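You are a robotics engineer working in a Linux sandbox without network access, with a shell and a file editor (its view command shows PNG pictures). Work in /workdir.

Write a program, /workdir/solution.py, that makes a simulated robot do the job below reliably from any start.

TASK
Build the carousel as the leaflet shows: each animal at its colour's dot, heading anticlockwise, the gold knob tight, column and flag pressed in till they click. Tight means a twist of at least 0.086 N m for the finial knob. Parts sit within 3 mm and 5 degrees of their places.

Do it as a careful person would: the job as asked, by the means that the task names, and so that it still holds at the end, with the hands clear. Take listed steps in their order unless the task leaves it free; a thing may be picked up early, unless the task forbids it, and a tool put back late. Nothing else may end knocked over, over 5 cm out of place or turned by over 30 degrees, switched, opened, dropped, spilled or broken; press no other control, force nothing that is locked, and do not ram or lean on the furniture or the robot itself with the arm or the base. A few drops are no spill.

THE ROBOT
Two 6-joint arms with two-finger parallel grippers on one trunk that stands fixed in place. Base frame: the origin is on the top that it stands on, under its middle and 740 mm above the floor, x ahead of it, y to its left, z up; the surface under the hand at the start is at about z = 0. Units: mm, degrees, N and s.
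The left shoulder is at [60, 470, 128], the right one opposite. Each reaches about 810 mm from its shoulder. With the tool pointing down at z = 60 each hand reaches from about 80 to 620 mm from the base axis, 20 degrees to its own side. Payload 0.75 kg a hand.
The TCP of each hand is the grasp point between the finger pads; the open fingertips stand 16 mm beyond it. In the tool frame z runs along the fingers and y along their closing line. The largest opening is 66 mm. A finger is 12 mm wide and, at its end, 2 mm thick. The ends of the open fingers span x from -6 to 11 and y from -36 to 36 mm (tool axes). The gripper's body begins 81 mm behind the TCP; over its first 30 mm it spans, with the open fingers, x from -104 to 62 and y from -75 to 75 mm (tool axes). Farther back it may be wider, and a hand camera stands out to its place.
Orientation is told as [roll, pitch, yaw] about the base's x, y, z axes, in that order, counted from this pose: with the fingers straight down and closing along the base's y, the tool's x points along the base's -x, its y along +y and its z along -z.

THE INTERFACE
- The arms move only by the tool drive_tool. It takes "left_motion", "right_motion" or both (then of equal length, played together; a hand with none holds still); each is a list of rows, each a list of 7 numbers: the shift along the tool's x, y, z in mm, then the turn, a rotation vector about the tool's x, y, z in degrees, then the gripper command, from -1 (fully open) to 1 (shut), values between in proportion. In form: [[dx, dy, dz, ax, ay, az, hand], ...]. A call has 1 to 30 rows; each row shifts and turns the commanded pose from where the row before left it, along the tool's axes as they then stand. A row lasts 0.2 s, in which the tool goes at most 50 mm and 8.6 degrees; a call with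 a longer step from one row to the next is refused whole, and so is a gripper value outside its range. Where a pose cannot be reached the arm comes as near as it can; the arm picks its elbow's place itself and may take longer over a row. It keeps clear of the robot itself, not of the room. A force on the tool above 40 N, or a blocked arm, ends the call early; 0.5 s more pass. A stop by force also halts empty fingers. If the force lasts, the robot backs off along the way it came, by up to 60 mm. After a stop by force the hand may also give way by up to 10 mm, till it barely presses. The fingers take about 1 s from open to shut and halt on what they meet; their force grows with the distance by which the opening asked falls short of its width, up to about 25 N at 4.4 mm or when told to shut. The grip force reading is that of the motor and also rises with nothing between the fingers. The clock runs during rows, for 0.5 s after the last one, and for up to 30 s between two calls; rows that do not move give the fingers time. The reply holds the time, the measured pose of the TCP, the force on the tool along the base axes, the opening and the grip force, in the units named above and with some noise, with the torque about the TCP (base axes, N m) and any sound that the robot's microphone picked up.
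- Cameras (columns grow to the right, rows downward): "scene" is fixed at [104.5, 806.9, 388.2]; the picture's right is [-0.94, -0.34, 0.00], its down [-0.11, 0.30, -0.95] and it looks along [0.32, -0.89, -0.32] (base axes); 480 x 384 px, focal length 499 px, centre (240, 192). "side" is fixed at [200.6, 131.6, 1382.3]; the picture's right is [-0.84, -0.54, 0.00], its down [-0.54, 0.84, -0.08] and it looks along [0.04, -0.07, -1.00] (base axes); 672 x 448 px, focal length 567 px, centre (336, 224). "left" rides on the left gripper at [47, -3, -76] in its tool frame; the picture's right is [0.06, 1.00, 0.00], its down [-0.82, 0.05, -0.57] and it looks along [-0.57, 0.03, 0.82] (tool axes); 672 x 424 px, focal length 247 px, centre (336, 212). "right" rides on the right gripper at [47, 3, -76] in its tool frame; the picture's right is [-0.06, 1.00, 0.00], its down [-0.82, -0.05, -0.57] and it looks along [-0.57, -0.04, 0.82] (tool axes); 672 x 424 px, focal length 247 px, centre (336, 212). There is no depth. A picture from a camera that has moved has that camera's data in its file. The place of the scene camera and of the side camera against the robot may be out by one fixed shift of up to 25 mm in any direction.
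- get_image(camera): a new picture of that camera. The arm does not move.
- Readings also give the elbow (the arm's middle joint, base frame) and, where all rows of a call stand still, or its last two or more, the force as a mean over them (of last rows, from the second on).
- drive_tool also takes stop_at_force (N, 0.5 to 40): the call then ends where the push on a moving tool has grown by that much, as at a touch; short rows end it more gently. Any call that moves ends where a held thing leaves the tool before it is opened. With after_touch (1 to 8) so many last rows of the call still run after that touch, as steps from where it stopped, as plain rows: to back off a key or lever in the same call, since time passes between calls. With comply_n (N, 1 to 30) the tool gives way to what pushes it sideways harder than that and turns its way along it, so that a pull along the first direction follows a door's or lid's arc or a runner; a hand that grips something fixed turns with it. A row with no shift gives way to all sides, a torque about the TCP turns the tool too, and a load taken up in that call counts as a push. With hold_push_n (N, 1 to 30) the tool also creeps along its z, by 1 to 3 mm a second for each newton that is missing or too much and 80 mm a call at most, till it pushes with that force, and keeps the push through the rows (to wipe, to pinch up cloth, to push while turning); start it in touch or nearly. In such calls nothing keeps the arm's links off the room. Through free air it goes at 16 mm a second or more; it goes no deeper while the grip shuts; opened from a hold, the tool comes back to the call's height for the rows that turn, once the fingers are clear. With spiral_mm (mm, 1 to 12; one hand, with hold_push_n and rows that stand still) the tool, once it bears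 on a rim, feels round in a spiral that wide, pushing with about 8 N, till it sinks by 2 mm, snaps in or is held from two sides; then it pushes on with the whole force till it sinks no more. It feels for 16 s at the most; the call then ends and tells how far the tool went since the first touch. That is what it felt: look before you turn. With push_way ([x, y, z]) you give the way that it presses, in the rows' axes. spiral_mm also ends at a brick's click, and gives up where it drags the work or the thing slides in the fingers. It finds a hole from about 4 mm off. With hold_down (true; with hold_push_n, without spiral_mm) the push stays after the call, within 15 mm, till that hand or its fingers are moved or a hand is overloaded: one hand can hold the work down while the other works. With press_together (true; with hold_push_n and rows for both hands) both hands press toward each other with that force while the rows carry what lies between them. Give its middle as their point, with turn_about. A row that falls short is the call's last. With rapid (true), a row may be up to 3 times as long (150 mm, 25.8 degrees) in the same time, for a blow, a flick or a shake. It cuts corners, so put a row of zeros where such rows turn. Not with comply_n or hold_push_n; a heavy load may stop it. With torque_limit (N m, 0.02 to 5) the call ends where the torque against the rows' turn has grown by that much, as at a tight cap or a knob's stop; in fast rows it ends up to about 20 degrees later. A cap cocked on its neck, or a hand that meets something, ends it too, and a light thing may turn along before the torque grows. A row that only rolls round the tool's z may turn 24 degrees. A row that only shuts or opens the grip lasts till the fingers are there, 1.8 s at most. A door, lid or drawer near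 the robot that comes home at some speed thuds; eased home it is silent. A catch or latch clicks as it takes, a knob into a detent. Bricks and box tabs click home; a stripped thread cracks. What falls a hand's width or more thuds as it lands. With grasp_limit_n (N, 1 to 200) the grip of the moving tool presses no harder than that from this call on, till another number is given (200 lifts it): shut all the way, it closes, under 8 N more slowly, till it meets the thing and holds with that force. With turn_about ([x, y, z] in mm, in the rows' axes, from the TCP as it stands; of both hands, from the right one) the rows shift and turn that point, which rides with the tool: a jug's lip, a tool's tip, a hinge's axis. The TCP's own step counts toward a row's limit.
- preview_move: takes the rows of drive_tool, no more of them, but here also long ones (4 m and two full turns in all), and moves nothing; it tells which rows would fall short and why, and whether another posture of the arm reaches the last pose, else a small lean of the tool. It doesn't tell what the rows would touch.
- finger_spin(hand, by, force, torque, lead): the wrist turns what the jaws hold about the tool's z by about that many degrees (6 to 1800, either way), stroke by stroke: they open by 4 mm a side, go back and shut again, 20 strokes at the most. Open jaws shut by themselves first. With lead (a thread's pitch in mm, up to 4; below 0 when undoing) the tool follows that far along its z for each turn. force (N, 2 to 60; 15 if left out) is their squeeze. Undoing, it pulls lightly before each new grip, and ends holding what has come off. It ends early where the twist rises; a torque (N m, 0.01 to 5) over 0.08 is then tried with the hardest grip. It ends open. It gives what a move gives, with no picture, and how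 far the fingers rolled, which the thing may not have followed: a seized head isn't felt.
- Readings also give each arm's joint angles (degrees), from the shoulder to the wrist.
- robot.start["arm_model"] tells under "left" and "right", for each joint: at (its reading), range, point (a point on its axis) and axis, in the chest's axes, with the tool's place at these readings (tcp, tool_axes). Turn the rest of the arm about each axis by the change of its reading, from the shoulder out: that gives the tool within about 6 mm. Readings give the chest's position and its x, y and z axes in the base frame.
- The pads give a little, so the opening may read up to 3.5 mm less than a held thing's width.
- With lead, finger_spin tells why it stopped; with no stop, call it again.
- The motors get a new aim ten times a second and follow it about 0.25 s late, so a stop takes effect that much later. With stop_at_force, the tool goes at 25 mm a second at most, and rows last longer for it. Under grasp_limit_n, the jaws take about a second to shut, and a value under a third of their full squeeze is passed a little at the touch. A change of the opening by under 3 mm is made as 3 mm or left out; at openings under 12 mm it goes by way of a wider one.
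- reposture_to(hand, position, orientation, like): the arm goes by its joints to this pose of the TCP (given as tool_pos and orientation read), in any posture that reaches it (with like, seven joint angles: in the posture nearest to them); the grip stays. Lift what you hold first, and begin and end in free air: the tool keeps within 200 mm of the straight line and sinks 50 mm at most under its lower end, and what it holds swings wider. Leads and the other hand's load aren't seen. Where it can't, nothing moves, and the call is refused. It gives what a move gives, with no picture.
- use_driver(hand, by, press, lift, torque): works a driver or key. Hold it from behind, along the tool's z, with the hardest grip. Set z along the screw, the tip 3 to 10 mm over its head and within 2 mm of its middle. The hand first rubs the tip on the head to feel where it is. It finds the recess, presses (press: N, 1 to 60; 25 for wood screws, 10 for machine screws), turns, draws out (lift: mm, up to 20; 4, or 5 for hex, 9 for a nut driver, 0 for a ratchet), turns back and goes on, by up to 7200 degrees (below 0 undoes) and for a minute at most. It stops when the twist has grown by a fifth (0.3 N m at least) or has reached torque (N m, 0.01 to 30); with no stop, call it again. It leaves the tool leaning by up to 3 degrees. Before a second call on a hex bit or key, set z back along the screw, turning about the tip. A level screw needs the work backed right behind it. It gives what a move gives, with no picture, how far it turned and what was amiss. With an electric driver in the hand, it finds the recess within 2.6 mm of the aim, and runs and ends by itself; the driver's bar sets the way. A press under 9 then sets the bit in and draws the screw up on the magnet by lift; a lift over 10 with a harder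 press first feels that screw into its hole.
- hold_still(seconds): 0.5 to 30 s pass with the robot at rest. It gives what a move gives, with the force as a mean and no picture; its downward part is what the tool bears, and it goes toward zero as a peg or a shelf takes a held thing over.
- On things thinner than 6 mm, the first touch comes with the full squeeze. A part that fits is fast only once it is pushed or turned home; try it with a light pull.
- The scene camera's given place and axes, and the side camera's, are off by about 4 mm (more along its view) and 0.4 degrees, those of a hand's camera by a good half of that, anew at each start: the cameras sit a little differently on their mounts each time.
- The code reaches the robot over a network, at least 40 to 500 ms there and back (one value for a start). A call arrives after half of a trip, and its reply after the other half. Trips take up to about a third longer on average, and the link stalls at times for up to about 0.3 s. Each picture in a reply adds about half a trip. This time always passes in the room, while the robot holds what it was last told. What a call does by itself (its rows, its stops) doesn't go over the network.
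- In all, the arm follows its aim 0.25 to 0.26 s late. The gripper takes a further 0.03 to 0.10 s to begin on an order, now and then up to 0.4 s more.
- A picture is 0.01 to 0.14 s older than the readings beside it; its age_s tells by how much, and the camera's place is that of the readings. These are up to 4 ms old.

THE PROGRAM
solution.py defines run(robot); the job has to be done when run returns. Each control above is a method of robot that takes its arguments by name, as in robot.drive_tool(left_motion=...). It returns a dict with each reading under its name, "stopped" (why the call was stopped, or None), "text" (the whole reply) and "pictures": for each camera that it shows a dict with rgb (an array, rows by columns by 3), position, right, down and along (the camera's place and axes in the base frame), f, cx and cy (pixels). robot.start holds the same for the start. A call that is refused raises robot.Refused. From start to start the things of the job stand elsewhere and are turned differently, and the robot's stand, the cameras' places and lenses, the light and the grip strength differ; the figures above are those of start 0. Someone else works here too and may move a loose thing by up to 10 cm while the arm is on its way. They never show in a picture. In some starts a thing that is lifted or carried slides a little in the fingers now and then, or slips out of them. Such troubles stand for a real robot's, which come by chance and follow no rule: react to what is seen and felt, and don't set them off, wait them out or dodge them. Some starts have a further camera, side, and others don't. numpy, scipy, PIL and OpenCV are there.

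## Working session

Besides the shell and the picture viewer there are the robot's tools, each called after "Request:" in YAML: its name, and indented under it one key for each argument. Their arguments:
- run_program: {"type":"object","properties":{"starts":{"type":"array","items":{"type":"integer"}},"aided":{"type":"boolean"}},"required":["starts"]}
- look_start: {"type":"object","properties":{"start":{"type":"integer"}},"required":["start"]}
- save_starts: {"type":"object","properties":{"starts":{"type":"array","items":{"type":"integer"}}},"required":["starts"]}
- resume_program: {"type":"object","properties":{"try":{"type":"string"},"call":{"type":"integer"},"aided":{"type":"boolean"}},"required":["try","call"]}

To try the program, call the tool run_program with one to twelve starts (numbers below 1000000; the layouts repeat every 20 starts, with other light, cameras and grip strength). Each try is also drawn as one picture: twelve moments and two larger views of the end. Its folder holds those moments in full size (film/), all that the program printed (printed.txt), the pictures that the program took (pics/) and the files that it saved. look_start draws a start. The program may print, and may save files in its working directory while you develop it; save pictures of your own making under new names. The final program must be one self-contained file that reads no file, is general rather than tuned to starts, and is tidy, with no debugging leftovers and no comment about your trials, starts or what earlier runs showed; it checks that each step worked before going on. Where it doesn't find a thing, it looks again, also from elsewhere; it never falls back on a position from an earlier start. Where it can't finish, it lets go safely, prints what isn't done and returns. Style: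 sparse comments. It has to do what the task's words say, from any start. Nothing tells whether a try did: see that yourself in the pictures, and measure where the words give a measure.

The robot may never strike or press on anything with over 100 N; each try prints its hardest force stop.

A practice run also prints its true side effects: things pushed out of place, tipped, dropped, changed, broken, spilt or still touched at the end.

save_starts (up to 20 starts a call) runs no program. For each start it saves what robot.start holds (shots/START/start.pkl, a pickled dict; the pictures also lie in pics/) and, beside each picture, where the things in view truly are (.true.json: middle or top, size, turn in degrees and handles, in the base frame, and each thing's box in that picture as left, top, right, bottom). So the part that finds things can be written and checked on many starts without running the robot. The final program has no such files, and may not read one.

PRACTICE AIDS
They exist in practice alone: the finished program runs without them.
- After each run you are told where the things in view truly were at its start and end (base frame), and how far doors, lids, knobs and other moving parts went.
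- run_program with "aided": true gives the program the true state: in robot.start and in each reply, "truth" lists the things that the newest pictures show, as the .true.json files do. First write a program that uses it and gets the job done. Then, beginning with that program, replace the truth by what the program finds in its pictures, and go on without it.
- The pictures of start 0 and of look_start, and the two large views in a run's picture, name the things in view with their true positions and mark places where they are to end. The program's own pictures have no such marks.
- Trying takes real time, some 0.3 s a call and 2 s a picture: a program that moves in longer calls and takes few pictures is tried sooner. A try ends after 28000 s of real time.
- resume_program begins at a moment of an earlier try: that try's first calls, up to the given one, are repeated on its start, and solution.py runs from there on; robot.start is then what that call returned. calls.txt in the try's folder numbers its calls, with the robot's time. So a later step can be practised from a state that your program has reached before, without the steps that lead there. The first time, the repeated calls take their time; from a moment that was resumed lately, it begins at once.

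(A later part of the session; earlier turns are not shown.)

```bash
cd /workdir && for s in 1 11; do cut -c1-190 runs/008_start$s/out.txt; done; for s in 7 10; do grep -E "False|^[a-z]" runs/008_start$s/out.txt | cut -c1-190; done
```

```text
     spot #3 plinth True [325.07  44.64  20.23] yaw -22 tilt 0 [(284, 0.85), (281, 0.35), (285, 0.34), (258, 0.15), (181, 0.17), (284, 0.91), (286, 0.8), (284, 0.94)] 3.2s
     see #5 l plinth True 320 0.92 [0.31 0.15 0.  ] [ 0.01 -0.01 -0.39] chi 1
     see #7 l plinth True 289 0.94 [ 0.25 -0.89  0.  ] [ 0.01 -0.02  0.04] chi 1
     see #9 l plinth True 286 0.84 [0.01 2.26 0.01] [ 0.01 -0.01 -0.02] chi 1
     see #11 l plinth True 283 0.9 [ 0.13 -0.39 -0.  ] [ 0.   -0.   -0.01] chi 0
     see #13 l plinth True 362 0.84 [ 0.99  0.09 -0.  ] [ 0.   -0.01  0.12] chi 1
     see #15 l plinth True 79 0.97 [ 1.02 -0.38  0.01] [ 0.03 -0.02 -0.06] chi 3
     spot #15 canopy False [ 0.    0.   19.88] yaw 0 tilt 0 [(381, 0.04), (277, 0.09), (385, 0.07), (306, 0.04), (296, 0.06), (274, 0.08)] 1.6s
     spot #15 column False [ 0.    0.   77.35] yaw 0 tilt 0 [(72, 0.21), (113, 0.22), (108, 0.19), (135, 0.11), (77, 0.18)] 0.3s
     spot #15 tiger True [247.6  252.19  36.17] yaw -90 tilt 0 [(85, 0.79), (83, 0.51), (85, 0.79), (102, 0.25), (94, 0.3)] 6.1s
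     spot #15 turtle True [312.3  363.13  32.24] yaw -90 tilt 0 [(148, 0.5), (150, 0.48), (130, 0.87), (138, 0.38), (160, 0.43)] 6.7s
     spot #15 tapir True [312.24 252.6   35.09] yaw -90 tilt 0 [(84, 0.87), (108, 0.39), (93, 0.32), (62, 0.32), (119, 0.49)] 5.9s
     spot #15 elephant True [246.32 362.75  36.88] yaw -90 tilt 0 [(95, 0.77), (86, 0.31), (95, 0.77), (93, 0.12), (87, 0.26)] 6.0s
     spot #15 pole0 True [399.93 278.99  61.42] yaw -0 tilt 0 [(66, 0.86), (74, 0.8), (37, 0.86), (74, 0.8), (70, 0.39)] 0.6s
     spot #15 pole1 True [400.36 222.43  61.43] yaw 0 tilt 0 [(74, 0.81), (37, 0.86), (74, 0.58), (19, 1.0), (70, 0.44)] 0.5s
     spot #15 pole2 True [399.36 336.19  61.5 ] yaw 0 tilt 0 [(38, 0.89), (20, 1.0), (66, 0.29), (31, 0.58), (26, 0.73)] 0.6s
     spot #15 pole3 True [399.78 279.21  61.46] yaw -1 tilt 0 [(20, 0.85), (47, 0.28), (68, 0.31), (68, 0.24), (66, 0.88)] 0.5s
     spot #15 flag False [ 0.   0.  23.6] yaw 0 tilt 0 [(47, 0.15), (51, 0.14), (32, 0.28), (59, 0.15), (4, 0.0)] 3.1s
     spot #15 knob False [ 0.    0.   11.88] yaw 0 tilt 0 [(12, 0.17), (7, 0.0), (20, 0.05), (4, 0.0), (46, 0.15)] 0.3s
     see #17 l plinth True 83 0.83 [ 0.57  0.07 -0.  ] [ 0.   -0.01 -0.03] chi 2
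     see #17 l tiger True 109 0.86 [-0.12  0.63  0.64] [ 0.1  -0.02  0.13] chi 1
     see #17 l turtle True 100 0.85 [-0.39  0.12  0.65] [-0.03 -0.01 -0.04] chi 1
     see #17 l tapir True 83 0.86 [-0.13  0.06 -0.05] [ 0.04  0.01 -0.01] chi 1
     see #17 l elephant True 75 0.83 [ 0.05 -0.02 -0.27] [-0.01  0.01  0.24] chi 1
     see #17 l pole1 True 68 0.84 [-1.34  3.04  2.1 ] [  0.    -0.1  -13.28] chi 4
     see #17 l pole2 True 75 0.81 [-1.61  1.22  1.84] [ -0.01  -0.07 -10.22] chi 2
     see #17 l pole3 True 43 0.81 [-1.67  1.1   1.7 ] [-0.02 -0.08  2.95] chi 2
     spot #17 canopy False [ 0.    0.   19.88] yaw 0 tilt 0 [(147, 0.09), (142, 0.08), (147, 0.12), (93, 0.06), (213, 0.13), (219, 0.13)] 1.6s
     spot #17 column False [ 0.    0.   77.35] yaw 0 tilt 0 [(114, 0.09), (76, 0.12), (101, 0.08), (98, 0.15), (119, 0.1)] 0.3s
     spot #17 flag False [ 0.   0.  23.6] yaw 0 tilt 0 [(9, 0.0), (30, 0.13), (18, 0.0), (62, 0.15), (62, 0.13)] 2.3s
     spot #17 knob False [ 0.    0.   11.88] yaw 0 tilt 0 [(4, 0.0), (5, 0.0), (38, 0.18), (37, 0.22), (0, 0.0)] 0.3s
     see #20 r plinth True 318 0.84 [-0.63 -0.5  -0.  ] [ 0.    0.   -0.08] chi 1
     see #22 r plinth True 273 0.9 [-2.3  -1.28  0.01] [-0.    0.01 -0.31] chi 1
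     see #24 r plinth True 280 0.83 [-2.11 -1.01 -0.01] [ 0.    0.   -0.28] chi 2
     see #26 r plinth True 283 0.83 [-0.45 -0.29  0.  ] [-0.    0.   -0.06] chi 0
     see #28 r plinth True 302 0.81 [ 0.02  0.   -0.  ] [ 0. -0.  0.] chi 0
     spot #30 canopy True [ 347.36 -283.64   24.44] yaw 3 tilt 0 [(372, 0.91), (373, 0.69), (351, 0.13), (379, 0.11), (310, 0.1), (374, 0.69)] 1.5s
     spot #30 column False [ 0.    0.   77.35] yaw 0 tilt 0 [(104, 0.13), (97, 0.11), (92, 0.13), (9, 0.0), (136, 0.13)] 0.2s
     spot #30 flag True [ 218.57 -322.01   25.18] yaw -97 tilt 0 [(55, 0.84), (55, 0.82), (55, 0.84), (59, 0.44), (65, 0.48)] 1.4s
     spot #30 knob True [ 218.07 -245.95   13.88] yaw 0 tilt 0 [(57, 0.93), (11, 0.0), (53, 0.19), (45, 0.2), (50, 0.28)] 0.2s
     see #32 r plinth True 46 1.0 [-1.49 -0.41  0.01] [-0.   0.  -0.2] chi 2
     see #32 r canopy True 368 0.96 [-0.08  0.26  0.02] [ 0.04  0.04 -0.01] chi 1
     see #32 r flag True 64 0.89 [-0.2  -0.5   1.45] [ 0.04 -0.08  0.04] chi 3
     see #32 r knob True 65 0.78 [-0.17 -0.88  1.24] [ 0.01 -0.04 -0.76] chi 2
     spot #32 column True [ 245.43 -169.37   80.18] yaw -7 tilt 0 [(83, 0.69), (82, 0.67), (124, 0.12), (139, 0.09), (127, 0.08)] 0.3s
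plinth True [324.03  43.95  -0.28] -22.5
canopy True [ 346.45 -283.82    4.29] 2.6
column True [ 245.36 -169.44    2.83] -6.8
tiger True [245.41 251.67   2.36] -90.2
turtle True [310.9  361.61   3.33] -90.6
tapir True [310.4  251.23   2.31] -90.2
elephant True [245.68 361.67   3.21] -90.3
pole0 True [398.25 276.95   2.21] -0.3
pole1 True [396.23 221.83   4.11] -11.4
pole2 True [396.44 334.36   4.04] -9.7
pole3 True [396.4  277.88   4.04] 2.4
flag True [ 217.09 -322.28    2.66] -97.1
knob True [ 216.9  -246.61    3.21] -0.7
     spot #3 plinth True [193.42  93.27  20.22] yaw -97 tilt 0 [(277, 0.78), (275, 0.72), (276, 0.27), (265, 0.27), (156, 0.13), (275, 0.7), (277, 0.81), (275, 0.72)] 3.2s
     see #5 l plinth True 325 0.92 [ 1.27  1.58 -0.  ] [ 0.   -0.   -2.56] chi 2
     see #7 l plinth True 273 0.96 [0.56 0.2  0.  ] [0.01 0.   0.11] chi 1
     see #9 l plinth True 275 0.9 [ 0.39 -0.07  0.01] [-0.    0.01  0.06] chi 0
     see #11 l plinth True 284 0.93 [-0.1  0.  -0. ] [-0.    0.   -0.04] chi 0
     see #13 l plinth True 364 0.88 [ 0.02 -0.38 -0.  ] [-0.    0.01  0.02] chi 0
     see #15 l plinth True 53 0.89 [-0.9   0.05 -0.  ] [-0.01  0.02  0.01] chi 2
     spot #15 canopy False [ 0.    0.   19.88] yaw 0 tilt 0 [(277, 0.1), (284, 0.04), (311, 0.05), (314, 0.05), (377, 0.05), (282, 0.09)] 3.3s
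     spot #15 column False [ 0.    0.   77.35] yaw 0 tilt 0 [(143, 0.12), (127, 0.12), (116, 0.09), (101, 0.06), (107, 0.07)] 0.6s
     spot #15 tiger True [201.93 296.87  35.66] yaw -91 tilt 0 [(90, 0.78), (109, 0.4), (146, 0.34), (151, 0.37), (71, 0.32)] 6.5s
     spot #15 turtle True [268.6  406.55  32.04] yaw -91 tilt 0 [(103, 0.22), (60, 0.25), (128, 0.82), (113, 0.3), (122, 0.2)] 7.0s
     spot #15 tapir True [266.83 296.05  34.68] yaw -91 tilt 0 [(90, 0.86), (57, 0.3), (67, 0.28), (121, 0.31), (86, 0.4)] 6.3s
     spot #15 elephant True [203.78 407.4   34.87] yaw -91 tilt 0 [(43, 0.19), (98, 0.31), (51, 0.12), (28, 0.93), (94, 0.13)] 5.1s
     spot #15 pole0 True [353.94 264.66  61.24] yaw 1 tilt 0 [(78, 0.86), (72, 0.85), (70, 0.91), (68, 0.75), (40, 0.9)] 0.3s
     spot #15 pole1 True [355.71 434.59  61.26] yaw 5 tilt 0 [(78, 0.86), (73, 0.85), (67, 0.76), (40, 0.9), (2, 0.0)] 0.2s
     spot #15 pole2 True [353.33 264.46  61.42] yaw -0 tilt 0 [(72, 0.83), (40, 0.9), (56, 0.89), (74, 0.62), (77, 0.6)] 0.3s
     spot #15 pole3 True [353.64 264.53  61.31] yaw 0 tilt 0 [(73, 0.86), (40, 0.9), (70, 0.9), (73, 0.82), (77, 0.57)] 0.3s
     spot #15 flag False [ 0.   0.  23.6] yaw 0 tilt 0 [(54, 0.24), (56, 0.21), (54, 0.15), (53, 0.13), (51, 0.06)] 1.5s
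     spot #15 knob False [ 0.    0.   11.88] yaw 0 tilt 0 [(15, 0.33), (53, 0.23), (47, 0.19), (31, 0.19), (24, 0.04)] 0.2s
     see #17 l plinth True 191 0.95 [-0.11 -0.43  0.  ] [-0.01  0.02 -0.03] chi 1
     see #17 l tiger True 111 0.88 [0.23 0.49 1.  ] [ 0.08 -0.01  0.1 ] chi 2
     see #17 l turtle True 106 0.87 [-0.12 -0.18  0.36] [-0.01  0.01 -0.08] chi 0
     see #17 l tapir True 84 0.83 [-0.06  0.09 -0.1 ] [ 0.06  0.04 -0.18] chi 1
     see #17 l elephant True 75 0.8 [-0.14  0.01  0.74] [-0.01 -0.06 -0.14] chi 0
     see #17 l pole2 True 50 1.0 [-1.4   1.91  2.31] [-0.11 -0.08  1.67] chi 3
     spot #17 canopy False [ 0.    0.   19.88] yaw 0 tilt 0 [(251, 0.08), (283, 0.07), (294, 0.04), (226, 0.09), (271, 0.07), (222, 0.08)] 2.3s
     spot #17 column False [ 0.    0.   77.35] yaw 0 tilt 0 [(105, 0.1), (110, 0.09), (120, 0.14), (105, 0.1), (103, 0.07)] 0.6s
     spot #17 flag False [ 0.   0.  23.6] yaw 0 tilt 0 [(64, 0.17), (8, 0.0), (54, 0.22), (59, 0.2), (64, 0.19)] 1.8s
     spot #17 knob False [ 0.    0.   11.88] yaw 0 tilt 0 [(31, 0.26), (31, 0.26), (42, 0.21), (54, 0.26), (2, 0.0)] 0.2s
     see #20 r plinth True 323 0.83 [-4.56 -1.53  0.01] [-0.01 -0.   -0.7 ] chi 2
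     see #22 r plinth True 253 0.83 [ 5.09  1.66 -0.01] [ 0.01 -0.    0.78] chi 2
     see #24 r plinth True 271 0.81 [ 0.82  0.32 -0.  ] [0.   0.   0.13] chi 0
     see #26 r plinth True 282 0.84 [0.26 0.05 0.  ] [-0.    0.    0.04] chi 0
     see #28 r plinth True 300 0.82 [ 0.12  0.01 -0.  ] [0.   0.   0.02] chi 1
     spot #30 canopy True [ 284.95 -221.35   24.32] yaw 11 tilt 0 [(364, 0.91), (329, 0.11), (355, 0.7), (317, 0.08), (376, 0.15), (355, 0.69)] 1.5s
     spot #30 column False [ 0.    0.   77.35] yaw 0 tilt 0 [(30, 0.67), (101, 0.14), (95, 0.2), (100, 0.13), (123, 0.09)] 0.3s
     spot #30 flag True [ 162.25 -277.33   26.23] yaw -89 tilt 0 [(56, 0.73), (57, 0.54), (57, 0.6), (55, 0.51), (63, 0.4)] 1.5s
     spot #30 knob True [ 151.12 -202.82   15.18] yaw -9 tilt 0 [(54, 0.96), (42, 0.29), (56, 0.32), (54, 0.96), (55, 0.13)] 0.2s
     see #32 r canopy True 402 0.92 [0.07 0.45 0.25] [0.05 0.03 0.05] chi 1
     see #32 r flag True 63 0.9 [ 0.04 -0.62  0.92] [-0.04 -0.02  0.16] chi 1
     spot #32 column False [ 0.    0.   77.35] yaw 0 tilt 0 [(67, 0.61), (47, 0.11), (94, 0.2), (103, 0.16), (142, 0.09)] 0.3s
plinth True [197.49  94.84  -0.25] -98.5
canopy True [ 284.95 -220.92    4.  ] 10.9
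column False [0. 0. 0.] 0.0
tiger True [203.25 297.61   2.78] -90.4
turtle True [269.36 407.2    3.58] -90.5
tapir True [268.34 296.77   2.41] -90.4
elephant True [204.54 407.8    2.9 ] -90.4
pole0 True [355.36 265.77   2.27] 1.0
pole1 True [356.29 435.68   2.29] 5.7
pole2 True [353.23 267.03   4.66] 1.6
pole3 True [355.26 265.79   2.33] 0.4
flag True [ 162.37 -277.67    3.36] -89.2
knob True [ 151.24 -202.51    3.27] -9.1
     spot #15 canopy False [ 0.    0.   19.88] yaw 0 tilt 0 [(249, 0.04), (269, 0.06), (333, 0.04), (431, 0.03), (250, 0.06), (257, 0.04)] 1.6s
     spot #15 column False [ 0.    0.   77.35] yaw 0 tilt 0 [(134, 0.13), (69, 0.12), (95, 0.15), (84, 0.14), (106, 0.11)] 0.3s
     spot #15 elephant False [ 0.    0.   32.67] yaw 0 tilt 0 [(50, 0.12), (76, 0.08), (59, 0.19), (29, 0.0), (51, 0.12)] 6.2s
     spot #15 flag False [ 0.   0.  23.6] yaw 0 tilt 0 [(57, 0.21), (57, 0.21), (51, 0.18), (55, 0.15), (60, 0.2)] 3.3s
     spot #15 knob False [ 0.    0.   11.88] yaw 0 tilt 0 [(20, 0.2), (49, 0.18), (53, 0.23), (21, 0.05), (53, 0.21)] 0.5s
     spot #17 canopy False [ 0.    0.   19.88] yaw 0 tilt 0 [(169, 0.09), (164, 0.1), (263, 0.06), (265, 0.05), (248, 0.05), (166, 0.08)] 1.7s
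     spot #17 column False [ 0.    0.   77.35] yaw 0 tilt 0 [(120, 0.04), (121, 0.12), (103, 0.06), (94, 0.02), (98, 0.05)] 0.3s
     spot #17 flag False [ 0.   0.  23.6] yaw 0 tilt 0 [(10, 0.0), (63, 0.16), (58, 0.16), (40, 0.23), (62, 0.18)] 2.3s
     spot #17 knob False [ 0.    0.   11.88] yaw 0 tilt 0 [(51, 0.18), (48, 0.17), (51, 0.22), (7, 0.0), (50, 0.1)] 0.3s
     spot #30 column False [ 0.    0.   77.35] yaw 0 tilt 0 [(19, 0.26), (108, 0.08), (100, 0.2), (91, 0.14), (86, 0.09)] 0.3s
plinth True [308.14  74.74  -0.17] -168.0
canopy True [ 284.64 -206.88    3.64] 12.7
column True [ 165.35 -110.87    0.61] -3.6
tiger True [200.98 302.27   2.42] -91.3
turtle True [268.82 411.24   3.1 ] -91.4
tapir True [266.06 300.6    2.24] -91.1
elephant True [203.82 412.66   2.28] -91.6
pole0 True [355.94 438.64   2.65] -3.6
pole1 True [353.09 382.01   4.68] 1.6
pole2 True [355.96 438.66   2.62] -3.5
pole3 True [355.91 438.64   2.68] -0.9
flag True [ 163.82 -267.33    2.64] -87.0
knob True [ 150.28 -192.58    2.69] 2.5
     spot #15 canopy False [ 0.    0.   19.88] yaw 0 tilt 0 [(286, 0.09), (247, 0.09), (266, 0.08), (229, 0.06), (268, 0.07), (288, 0.09)] 2.5s
     spot #15 column False [ 0.    0.   77.35] yaw 0 tilt 0 [(102, 0.13), (90, 0.1), (105, 0.08), (121, 0.09), (118, 0.05)] 0.5s
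     spot #15 tiger False [ 0.   0.  33.5] yaw 0 tilt 0 [(142, 0.27), (146, 0.29), (140, 0.36), (136, 0.25), (143, 0.4)] 6.6s
     spot #15 turtle False [ 0.    0.   28.59] yaw 0 tilt 0 [(100, 0.25), (69, 0.28), (108, 0.29), (119, 0.26), (95, 0.22)] 6.6s
     spot #15 flag False [ 0.   0.  23.6] yaw 0 tilt 0 [(9, 0.0), (9, 0.0), (18, 0.5), (11, 0.0), (11, 0.0)] 1.5s
     spot #15 knob False [ 0.    0.   11.88] yaw 0 tilt 0 [(6, 0.0), (7, 0.0), (55, 0.27), (46, 0.15), (38, 0.13)] 0.2s
     spot #17 canopy False [ 0.    0.   19.88] yaw 0 tilt 0 [(346, 0.04), (209, 0.04), (309, 0.03), (116, 0.03), (192, 0.05), (196, 0.04)] 2.3s
     spot #17 column False [ 0.    0.   77.35] yaw 0 tilt 0 [(96, 0.12), (66, 0.21), (45, 0.2), (117, 0.09), (137, 0.11)] 0.5s
     spot #17 flag False [ 0.   0.  23.6] yaw 0 tilt 0 [(49, 0.22), (53, 0.32), (47, 0.26), (46, 0.26), (29, 0.14)] 1.6s
     spot #17 knob False [ 0.    0.   11.88] yaw 0 tilt 0 [(8, 0.0), (0, 0.0), (27, 0.33), (47, 0.21), (47, 0.17)] 0.2s
     spot #30 flag False [ 0.   0.  23.6] yaw 0 tilt 0 [(53, 0.17), (51, 0.04), (44, 0.2), (65, 0.14), (57, 0.19)] 1.5s
plinth True [245.52 -52.69  -0.23] -15.5
canopy True [ 355.39 -387.02    3.69] 4.4
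column True [ 249.61 -276.69    3.02] 1.6
tiger True [241.26 153.47   2.62] -90.8
turtle True [307.27 263.68   3.01] -90.6
tapir True [306.21 153.15   1.93] -91.1
elephant True [241.99 263.87   2.96] -90.1
pole0 True [393.17 292.24   3.2 ] 15.6
pole1 True [393.31 235.74   3.02] -5.9
pole2 True [392.45 179.71   3.57] 4.0
pole3 True [393.96 121.48   2.2 ] 0.0
flag True [ 227.92 -431.      1.43] -96.1
knob True [ 224.52 -354.29    3.49] 13.9
```

```bash
cd /workdir; ls -la dev; wc -l dev/*.py; cat dev/geom.py dev/kin.py
```

```text
total 152
drwxr-xr-x 2 agent agent  4096 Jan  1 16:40 .
drwxr-xr-x 7 agent agent  4096 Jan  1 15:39 ..
-rw-r--r-- 1 agent agent   327 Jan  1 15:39 build.py
-rw-r--r-- 1 agent agent  2355 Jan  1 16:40 devlog.py
-rw-r--r-- 1 agent agent  2836 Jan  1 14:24 explore_base.py
-rw-r--r-- 1 agent agent   636 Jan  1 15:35 g1.py
-rw-r--r-- 1 agent agent   302 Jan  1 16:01 g2.py
-rw-r--r-- 1 agent agent   438 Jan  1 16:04 g3.py
-rw-r--r-- 1 agent agent   558 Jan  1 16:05 g4.py
-rw-r--r-- 1 agent agent  9008 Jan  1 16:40 geom.py
-rw-r--r-- 1 agent agent  2138 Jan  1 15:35 kin.py
-rw-r--r-- 1 agent agent  2276 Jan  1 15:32 kin1.py
-rw-r--r-- 1 agent agent   680 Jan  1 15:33 kin2.py
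-rw-r--r-- 1 agent agent  5844 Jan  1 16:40 kit.py
-rw-r--r-- 1 agent agent   630 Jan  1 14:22 mont.py
-rw-r--r-- 1 agent agent 14118 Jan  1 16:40 motion.py
-rw-r--r-- 1 agent agent  3241 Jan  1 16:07 off.py
-rw-r--r-- 1 agent agent   900 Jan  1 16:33 ov.py
-rw-r--r-- 1 agent agent   663 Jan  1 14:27 pl1.py
-rw-r--r-- 1 agent agent  3159 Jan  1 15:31 pl2.py
-rw-r--r-- 1 agent agent  1662 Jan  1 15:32 pl3.py
-rw-r--r-- 1 agent agent  4079 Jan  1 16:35 refine.py
-rw-r--r-- 1 agent agent  4034 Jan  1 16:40 sight.py
-rw-r--r-- 1 agent agent  4037 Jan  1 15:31 vis0.py
-rw-r--r-- 1 agent agent 15021 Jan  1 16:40 world.py
-rw-r--r-- 1 agent agent  3056 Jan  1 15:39 x1.py
-rw-r--r-- 1 agent agent  3480 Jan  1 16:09 x2.py
-rw-r--r-- 1 agent agent  1346 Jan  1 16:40 x3.py
-rw-r--r-- 1 agent agent   690 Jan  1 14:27 zoom.py
    6 dev/build.py
   41 dev/devlog.py
   55 dev/explore_base.py
   11 dev/g1.py
    8 dev/g2.py
    7 dev/g3.py
   12 dev/g4.py
  247 dev/geom.py
   45 dev/kin.py
   41 dev/kin1.py
   14 dev/kin2.py
  124 dev/kit.py
   13 dev/mont.py
  316 dev/motion.py
   56 dev/off.py
   17 dev/ov.py
   14 dev/pl1.py
   60 dev/pl2.py
   36 dev/pl3.py
   64 dev/refine.py
   92 dev/sight.py
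   73 dev/vis0.py
  348 dev/world.py
   51 dev/x1.py
   57 dev/x2.py
   27 dev/x3.py
   12 dev/zoom.py
 1847 total
import itertools

import cv2
import numpy as np
from scipy.sparse.csgraph import dijkstra
from scipy.spatial import ConvexHull, cKDTree
from scipy.spatial.transform import Rotation

UP = np.array([0.0, 0.0, 1.0])
DOWN_POSE = np.diag([-1.0, 1.0, -1.0])


# ---------------------------------------------------------------- poses

def rot(vec):
    return cv2.Rodrigues(np.asarray(vec, float))[0]


def rotvec(R):
    return Rotation.from_matrix(R).as_rotvec()


def rz(deg):
    return rot(UP * np.radians(deg))


def pose(p=(0, 0, 0), R=None):
    T = np.eye(4)
    T[:3, 3] = p
    if R is not None:
        T[:3, :3] = R
    return T


def inv(T):
    return pose(-T[:3, :3].T @ T[:3, 3], T[:3, :3].T)


def apply(T, X):
    return np.asarray(X, float) @ T[:3, :3].T + T[:3, 3]


def nudge(T, d):
    """T shifted by d[:3] and turned about its own origin by d[3:], in the outer axes."""
    return pose(T[:3, 3] + d[:3], rot(d[3:]) @ T[:3, :3])


def between(A, B):
    """The nudge that takes A to B."""
    return np.r_[B[:3, 3] - A[:3, 3], rotvec(B[:3, :3] @ A[:3, :3].T)]


def blend(A, B, share):
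    return nudge(A, between(A, B) * share)


def above(T, by):
    return pose(UP * by) @ T


def behind(T, by):
    return T @ pose(-UP * by)


def leaning(p, heading, lean):
    """A tool pose whose camera faces the heading, with the fingers swung that way by the lean."""
    return pose(p, rz(heading) @ rot([0, -np.radians(lean), 0]) @ DOWN_POSE)


def yaw_of(T):
    return np.degrees(np.arctan2(T[1, 0] - T[0, 1], T[0, 0] + T[1, 1]))


def tilt_of(T):
    return np.degrees(np.arccos(np.clip(T[2, 2], -1, 1)))


def wrap(deg, period=360.0):
    return (deg + period / 2) % period - period / 2


def polar(r, deg):
    a = np.radians(deg)
    return np.stack([r * np.cos(a), r * np.sin(a)], -1)


def unit(v):
    return v / np.maximum(np.linalg.norm(v, axis=-1, keepdims=True), 1e-9)


def norm(v):
    return float(np.linalg.norm(v))


def apart(A, B, mm, deg):
    """How far two poses differ, in steps of that shift or that turn."""
    d = between(A, B)
    return max(norm(d[:3]) / mm, np.degrees(norm(d[3:])) / deg)


def spread(mm, deg):
    """The covariance of a nudge with these standard deviations."""
    return np.diag(np.r_[np.broadcast_to(mm, 3), np.radians(np.broadcast_to(deg, 3))] ** 2)


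# ---------------------------------------------------------------- solids

def slab(o, D, lo, hi):
    with np.errstate(divide='ignore', invalid='ignore'):
        a, b = (lo - o) / D, (hi - o) / D
    return np.minimum(a, b), np.maximum(a, b)


class Cone:
    """A frustum along z, perhaps with painted sectors: (count, first middle, width, paint)."""

    def __init__(self, r0, r1, z0, z1, paint, at=(0, 0), sectors=None):
        self.r0, self.r1, self.z0, self.z1 = r0, r1, z0, z1
        self.paint, self.sectors = paint, sectors
        self.at = np.array([at[0], at[1], 0.0])
        self.slope = (r1 - r0) / (z1 - z0)
        self.middle = self.at + UP * (z0 + z1) / 2
        self.size = np.hypot(max(r0, r1), (z1 - z0) / 2)

    def hit(self, o, D):
        o = o - self.at
        ta, tb = slab(o[2], D[:, 2], self.z0, self.z1)
        r, dr = self.r0 + self.slope * (o[2] - self.z0), self.slope * D[:, 2]
        a = D[:, 0] ** 2 + D[:, 1] ** 2 - dr ** 2
        b = D[:, :2] @ o[:2] - r * dr
        c = o[:2] @ o[:2] - r * r
        with np.errstate(divide='ignore', invalid='ignore'):
            t = (-b - np.sqrt(b * b - a * c)) / a
            t = np.where(a * ta * ta + 2 * b * ta + c <= 0, ta, t)
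            return np.where((t >= ta) & (t <= tb) & (t > 0), t, np.inf)

    def paint_at(self, X):
        if not self.sectors:
            return self.paint
        count, first, width, paint = self.sectors
        off = wrap(np.degrees(np.arctan2(X[:, 1], X[:, 0])) - first, 360 / count)
        return np.where(abs(off) < width / 2, paint, self.paint)

    def points(self):
        n = int(np.hypot(self.z1 - self.z0, self.r1 - self.r0) / 4) + 2
        rings = zip(np.linspace(self.r0, self.r1, n), np.linspace(self.z0, self.z1, n))
        return self.at + [[*polar(r, a), z] for r, z in rings for a in np.arange(0, 360, 360 / max(6, int(1.5 * r)))]

    def curves(self, o, step):
        out = []
        for r, z in [(self.r0, self.z0), (self.r1, self.z1)][int(self.z1 - self.z0 < 0.3):]:
            a = np.linspace(0, 360, max(12, int(6.3 * r / step)), endpoint=False)
            out.append((np.c_[polar(r, a), z + 0 * a], np.c_[polar(1, a + 90), 0 * a]))
        n = int(np.hypot(self.z1 - self.z0, self.r1 - self.r0) / step + 0.5)
        if n:
            z = self.z0 + (np.arange(n) + 0.5) / n * (self.z1 - self.z0)
            r = self.r0 + self.slope * (z - self.z0)
            o = o - self.at
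            c = (self.r0 + self.slope * (o[2] - self.z0)) / max(norm(o[:2]), 1e-6)
            sides = []
            if abs(c) < 1:
                sides = list(np.degrees(np.arctan2(o[1], o[0]) + np.arccos(c) * np.array([1, -1])))
            if self.sectors:
                count, first, width, _ = self.sectors
                sides += [first + k * 360 / count + s * width / 2 for k in range(count) for s in (1, -1)]
            for a in sides:
                out.append((np.c_[polar(r, a), z], np.tile(unit(np.r_[polar(self.slope, a), 1]), (n, 1))))
        return np.vstack([x for x, _ in out]) + self.at, np.vstack([t for _, t in out])


class Plate:
    """A polygon (further loops are holes) drawn out from lo to hi; axes names its u, v and depth."""
    FINE = 4

    def __init__(self, loops, lo, hi, paint, axes='xyz'):
        self.loops = [np.array(loop, float).reshape(-1, 2) for loop in loops]
        self.paint = paint
        self.M = np.eye(3)[['xyz'.index(a) for a in axes]]
        self.lo = np.r_[self.loops[0].min(0), lo]
        self.hi = np.r_[self.loops[0].max(0), hi]
        self.middle = (self.lo + self.hi) / 2 @ self.M
        self.size = norm(self.hi - self.lo) / 2
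        w, h = ((self.hi - self.lo)[:2] * self.FINE + 2).astype(int)
        self.mask = np.zeros((h, w), np.uint8)
        cv2.fillPoly(self.mask, [np.rint((p - self.lo[:2]) * self.FINE).astype(np.int32) for p in self.loops], 1)

    def hit(self, o, D):
        o, D = self.M @ o, D @ self.M.T
        ta, tb = slab(o, D, self.lo, self.hi)
        ta, tb = ta.max(1), tb.min(1)
        out = np.full(len(D), np.inf)
        k = np.flatnonzero((ta <= tb) & (ta > 0))
        t = ta[k, None] + (tb - ta)[k, None] * np.linspace(0, 1, 12)
        uv = np.rint((o[:2] - self.lo[:2] + t[..., None] * D[k, None, :2]) * self.FINE).astype(int)
        out[k] = np.where(self.mask[uv[..., 1], uv[..., 0]], t, np.inf).min(1)
        return out

    def paint_at(self, X):
        return self.paint

    def points(self):
        loop = self.loops[0]
        rim = np.vstack([np.linspace(a, b, int(norm(b - a) / 4) + 2)[1:] for a, b in zip(loop, np.roll(loop, -1, 0))])
        inner = np.argwhere(self.mask[::28, ::28])[:, ::-1] * 28 / self.FINE + self.lo[:2]
        depths = np.linspace(self.lo[2], self.hi[2], int((self.hi[2] - self.lo[2]) / 6) + 2)
        return np.array([[*p, w] for p in np.vstack([rim, inner]) for w in depths]) @ self.M

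    def curves(self, o, step):
        X, T = [], []
        o, depth = self.M @ o, self.hi[2] - self.lo[2]
        for loop in self.loops:
            side = np.roll(loop, -1, 0) - loop
            length = np.linalg.norm(side, axis=1)
            ends = np.cumsum(length)
            s = np.linspace(0, ends[-1], max(12, int(ends[-1] / step)), endpoint=False) + step / 3
            k = np.searchsorted(ends, s % ends[-1])
            along = s % ends[-1] - (ends - length)[k]
            way = unit(side)
            sharp = (way * np.roll(way, 1, 0)).sum(1) < 0.7
            keep = ~(sharp[k] & (along < 1) | np.roll(sharp, -1)[k] & (length[k] - along < 1))
            P = (loop[k] + way[k] * along[:, None])[keep]
            for w in [self.lo[2], self.hi[2]][int(depth < 0.3):]:
                X.append(np.c_[P, np.full(len(P), w)])
                T.append(np.c_[way[k][keep], np.zeros(len(P))])
            facing = side[:, 0] * (o[1] - loop[:, 1]) > side[:, 1] * (o[0] - loop[:, 0])
            n = int(depth / step)
            for corner in loop[facing != np.roll(facing, 1)] if n else []:
                X.append(np.c_[np.tile(corner, (n, 1)), self.lo[2] + (np.arange(n) + 0.5) / n * depth])
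                T.append(np.tile(UP, (n, 1)))
        return np.vstack(X) @ self.M, np.vstack(T) @ self.M


def rect(x0, x1, y0, y1):
    return np.array([[x0, y0], [x1, y0], [x1, y1], [x0, y1]], float)


def block(x0, x1, y0, y1, z0, z1, paint):
    return Plate([rect(x0, x1, y0, y1)], z0, z1, paint)


def oval(u, v, a, b=None):
    return polar(1.003, np.linspace(0, 360, 32, endpoint=False)) * [a, b or a] + [u, v]


def bar(u0, v0, u1, v1, r):
    half = np.degrees(np.arctan2(v1 - v0, u1 - u0)) + np.linspace(-90, 90, 9)
    return np.vstack([polar(r, half) + [u1, v1], polar(r, half + 180) + [u0, v0]])
from geom import *


# ---------------------------------------------------------------- arms

class Chain:
    """An arm's geometry. Joints: azimuth, shoulder, elbow, forearm roll, wrist pitch, wrist roll (radians)."""
    LOW = np.radians([-170, -85, 14, -150, 15, -166])
    HIGH = np.radians([170, 78, 140, 150, 121, 166])

    def __init__(self, model, chest):
        point = np.array(model['point'], float) + chest
        self.shoulder = point[1]
        self.upper = norm(point[3] - point[1])
        self.fore = norm(point[5] - point[3])
        self.hand = norm(np.array(model['tcp']) + chest - point[5])

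    def joints(self, T):
        """The joint angles for a tool pose; beyond reach the elbow's angle comes out as zero."""
        d = T[:3, 3] - self.hand * T[:3, 2] - self.shoulder
        far = min(norm(d), self.upper + self.fore)
        azimuth = np.arctan2(d[1], d[0])
        elbow = np.arccos(np.clip((far ** 2 - self.upper ** 2 - self.fore ** 2) / (2 * self.upper * self.fore), -1, 1))
        shoulder = np.arctan2(norm(d[:2]), d[2]) - np.arctan2(self.fore * np.sin(elbow),
                                                              self.upper + self.fore * np.cos(elbow))
        W = (rot(UP * azimuth) @ rot([0, shoulder + elbow, 0])).T @ T[:3, :3]
        return np.array([azimuth, shoulder, elbow, np.arctan2(W[1, 2], W[0, 2]),
                         np.arccos(np.clip(W[2, 2], -1, 1)), np.arctan2(W[2, 1], -W[2, 0])])

    def frames(self, q):
        """A point on each joint's axis, the axes and the tool's pose."""
        R, p, points, axes = np.eye(3), self.shoulder, [], []
        for angle, k, length in zip(q, (2, 1, 1, 2, 1, 2), (0, self.upper, self.fore, 0, 0, self.hand)):
            points.append(p)
            axes.append(R[:, k])
            R = R @ rot(np.eye(3)[k] * angle)
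            p = p + length * R[:, 2]
        return np.array(points), np.array(axes), pose(p, R)

    def tool(self, q):
        return self.frames(q)[2]

    def room(self, q):
        """Degrees left to the nearest joint limit."""
        return np.degrees(min((q - self.LOW).min(), (self.HIGH - q).min()))
```

```bash
cd /workdir; cat dev/kit.py
```

```text
from kin import *


# ---------------------------------------------------------------- the kit

ANY, BLACK, HOLE, WOOD, RED, WHITE, YELLOW, GOLD, BLUE, PALE, GREEN, MOSS, ORANGE, HAND, BAND = range(15)
VAGUE = (BAND,)
SHADES = np.log(12 + np.array([
    (185, 165, 138), (35, 32, 30), (85, 55, 30), (220, 170, 105), (150, 30, 28), (205, 192, 172), (200, 150, 22),
    (165, 118, 38), (45, 82, 132), (110, 130, 145), (95, 155, 108), (45, 85, 52), (195, 88, 30), (30, 27, 24),
    (170, 90, 50)], float))


def contrast(a, b):
    """Weights on log RGB that tell paint b from paint a, mostly by hue, and the step to expect."""
    step = SHADES[b] - SHADES[a]
    grey = step.mean(-1, keepdims=True)
    dark = np.isin(a, (BLACK, HOLE, MOSS, HAND)) | np.isin(b, (BLACK, HOLE, MOSS, HAND))
    weights = unit(np.where(dark[:, None], grey + 0 * step, step - 0.85 * grey))
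    vague = np.isin(a, VAGUE) | np.isin(b, VAGUE)
    return weights, np.where(vague, 0, (weights * step).sum(-1))


class Kind:
    """A part's shape; it looks the same after a turn by period (0: round), and much the same after twin."""

    def __init__(self, pieces, period, twin=360, step=15):
        self.pieces, self.period, self.twin, self.step = pieces, period, twin, step
        cloud = np.vstack([piece.points() for piece in pieces])
        self.cloud = cloud[np.unique(np.rint(cloud / 3.5), axis=0, return_index=True)[1]]
        self.middle = UP * cloud[:, 2].max() / 2
        self.hull = cloud[ConvexHull(cloud).vertices]

    def resting(self, R):
        """That attitude, on the ground and with the part's middle over the origin."""
        return pose(-np.r_[(R @ self.middle)[:2], (self.hull @ R[2]).min()], R)

    def upright(self):
        return [pose(R=rz(yaw)) for yaw in np.arange(0, min(self.period, self.twin) or 1, self.step)]


DECK = 40.0
TRAY_FLOOR = 4.0


def plinth():
    rim, square, long, wide, hole, dot = 89.4, 11.3, 18.3, 7.2, 5.3, 7.9
    pieces = [Cone(90, 90, 0, DECK - 0.15, BAND), Cone(rim, rim, DECK - 0.15, DECK, WOOD),
              block(-square, square, -square, square, DECK, DECK + 0.05, HOLE)]
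    for k, paint in enumerate((ORANGE, GREEN, BLACK, BLUE)):
        pieces += [Cone(dot, dot, DECK + 0.25, DECK + 0.45, paint, polar(76, 90 * k)),
                   Cone(hole, hole, DECK, DECK + 0.05, HOLE, polar(75, 90 * k + 45)),
                   Plate([rect(55 - wide, 55 + wide, -long, long) @ rz(90 * k)[:2, :2].T], DECK, DECK + 0.05, HOLE)]
    return pieces


def animal(paint, shapes, mark, marks):
    """Heads along x, with the origin under the middle of its tab."""
    long, wide, thick = 17.4, 6.8, 7.0
    legs = [rect(-18.0, -9.4, 21, 40), rect(4.9, 13.8, 21, 40)]
    return ([block(-long, long, -wide, wide, 0, 20.7, paint)]
            + [Plate([shape], -thick, thick, paint, 'xzy') for shape in legs + shapes]
            + [Plate([shape], -thick - 0.15, thick + 0.15, mark, 'xzy') for shape in marks])


def tiger():
    return animal(ORANGE, [bar(-11.2, 45.2, 7.9, 45.2, 9.0), oval(17.6, 54.3, 10.0, 8.9), oval(13.7, 64.0, 3.0),
                           bar(-17.8, 47.4, -25.3, 54.6, 2.5), bar(-25.1, 53.9, -25.2, 64.0, 2.5)],
                  BLACK, [rect(-13.3, -10.6, 44.0, 52.8) + [7 * k, 0] for k in range(3)])


def elephant():
    return animal(BLUE, [oval(-3.1, 46.5, 18.6, 14.8), oval(14.7, 54.4, 10.9, 10.9), bar(23.2, 52.0, 26.9, 33.8, 3.4)],
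                  PALE, [oval(8.8, 52.6, 6.0, 9.1)])


def turtle():
    return animal(GREEN, [oval(-2.9, 28.7, 21.9, 28.4)[:17], oval(23.0, 45.3, 6.8, 5.4), bar(13.3, 31.7, 22.1, 43.2, 3.3)],
                  MOSS, [oval(-13.9 + 11 * k, 37.4, 4.4) for k in range(3)] + [oval(-7.9 + 10 * k, 48.3, 4.4) for k in range(2)])


def tapir():
    return animal(BLACK, [oval(-3.4, 46.7, 19.4, 13.4), oval(16.7, 48.1, 9.5, 7.1), bar(22.5, 47.6, 27.3, 41.2, 2.9),
                          oval(12.5, 59.8, 2.8, 4.3)],
                  WHITE, [oval(-9.3, 48.7, 11.9, 10.1)])


def pole():
    first, wide, step, r = 22.4, 7.0, 15.1, 5.05
    return ([Cone(5, 5, 0, 111, WHITE), Cone(5, 1.2, 111, 118, WHITE)]
            + [Cone(r, r, first + step * k, first + wide + step * k, RED) for k in range(5)])


def column():
    half, foot, top, body, flange, dowel = 10.9, 17.0, 103.0, 12.9, 15.9, 6.0
    return [block(-half, half, -half, half, 0, foot, WOOD), Cone(flange, flange, foot, 25.0, YELLOW),
            Cone(body, body, 20, 98, YELLOW), Cone(flange, flange, 95.3, top, YELLOW), Cone(dowel, dowel, top, 154.7, WOOD)]


def canopy():
    a = np.linspace(0, 360, 96, endpoint=False)
    holes = [oval(*polar(75, 45 + 90 * k), 6.2) for k in range(4)]
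    stripes = 8, -11.25, 22.5, WHITE
    plate, knee, waist, hub, bore = 8.0, 40.6, 15.1, 16.8, 6.4
    return [Plate([polar(85.6 + 4.0 * abs(np.cos(np.radians(6 * a))), a)] + holes, 0, plate, RED),
            Cone(62.8, knee, plate, waist, RED, sectors=stripes), Cone(knee, 15, waist, 28.9, RED, sectors=stripes),
            Cone(hub, hub, 26, 39.6, RED), Cone(bore, bore, 39.65, 39.75, BLACK)]


def knob():
    base, rim, neck, bore = 14.9, 11.8, 11.0, 3.6
    return [Cone(base, base, 0, rim, GOLD), Cone(base, 13.6, rim, 15.0, GOLD), Cone(neck, neck, 12, 23.6, GOLD),
            Cone(bore, bore, 23.65, 23.75, BLACK)]


def flag():
    collar, stick, half, low = 7.8, 2.5, 1.5, 7.6
    return [Cone(3, 3, 0, low, WOOD), Cone(collar, collar, low, 18.4, BLUE), Cone(stick, stick, 17, 47.2, WOOD),
            Plate([[(2, 30.6), (25.0, 38.0), (2, 45.6)]], -half, half, BLUE, 'xzy')]


PLINTH, CANOPY = Kind(plinth(), 360, twin=90, step=6), Kind(canopy(), 90, twin=45, step=5)
TIGER, TURTLE, TAPIR, ELEPHANT = (Kind(make(), 360) for make in (tiger, turtle, tapir, elephant))
COLUMN, POLE, KNOB, FLAG = Kind(column(), 90, step=90), Kind(pole(), 0), Kind(knob(), 0), Kind(flag(), 360, step=24)
```

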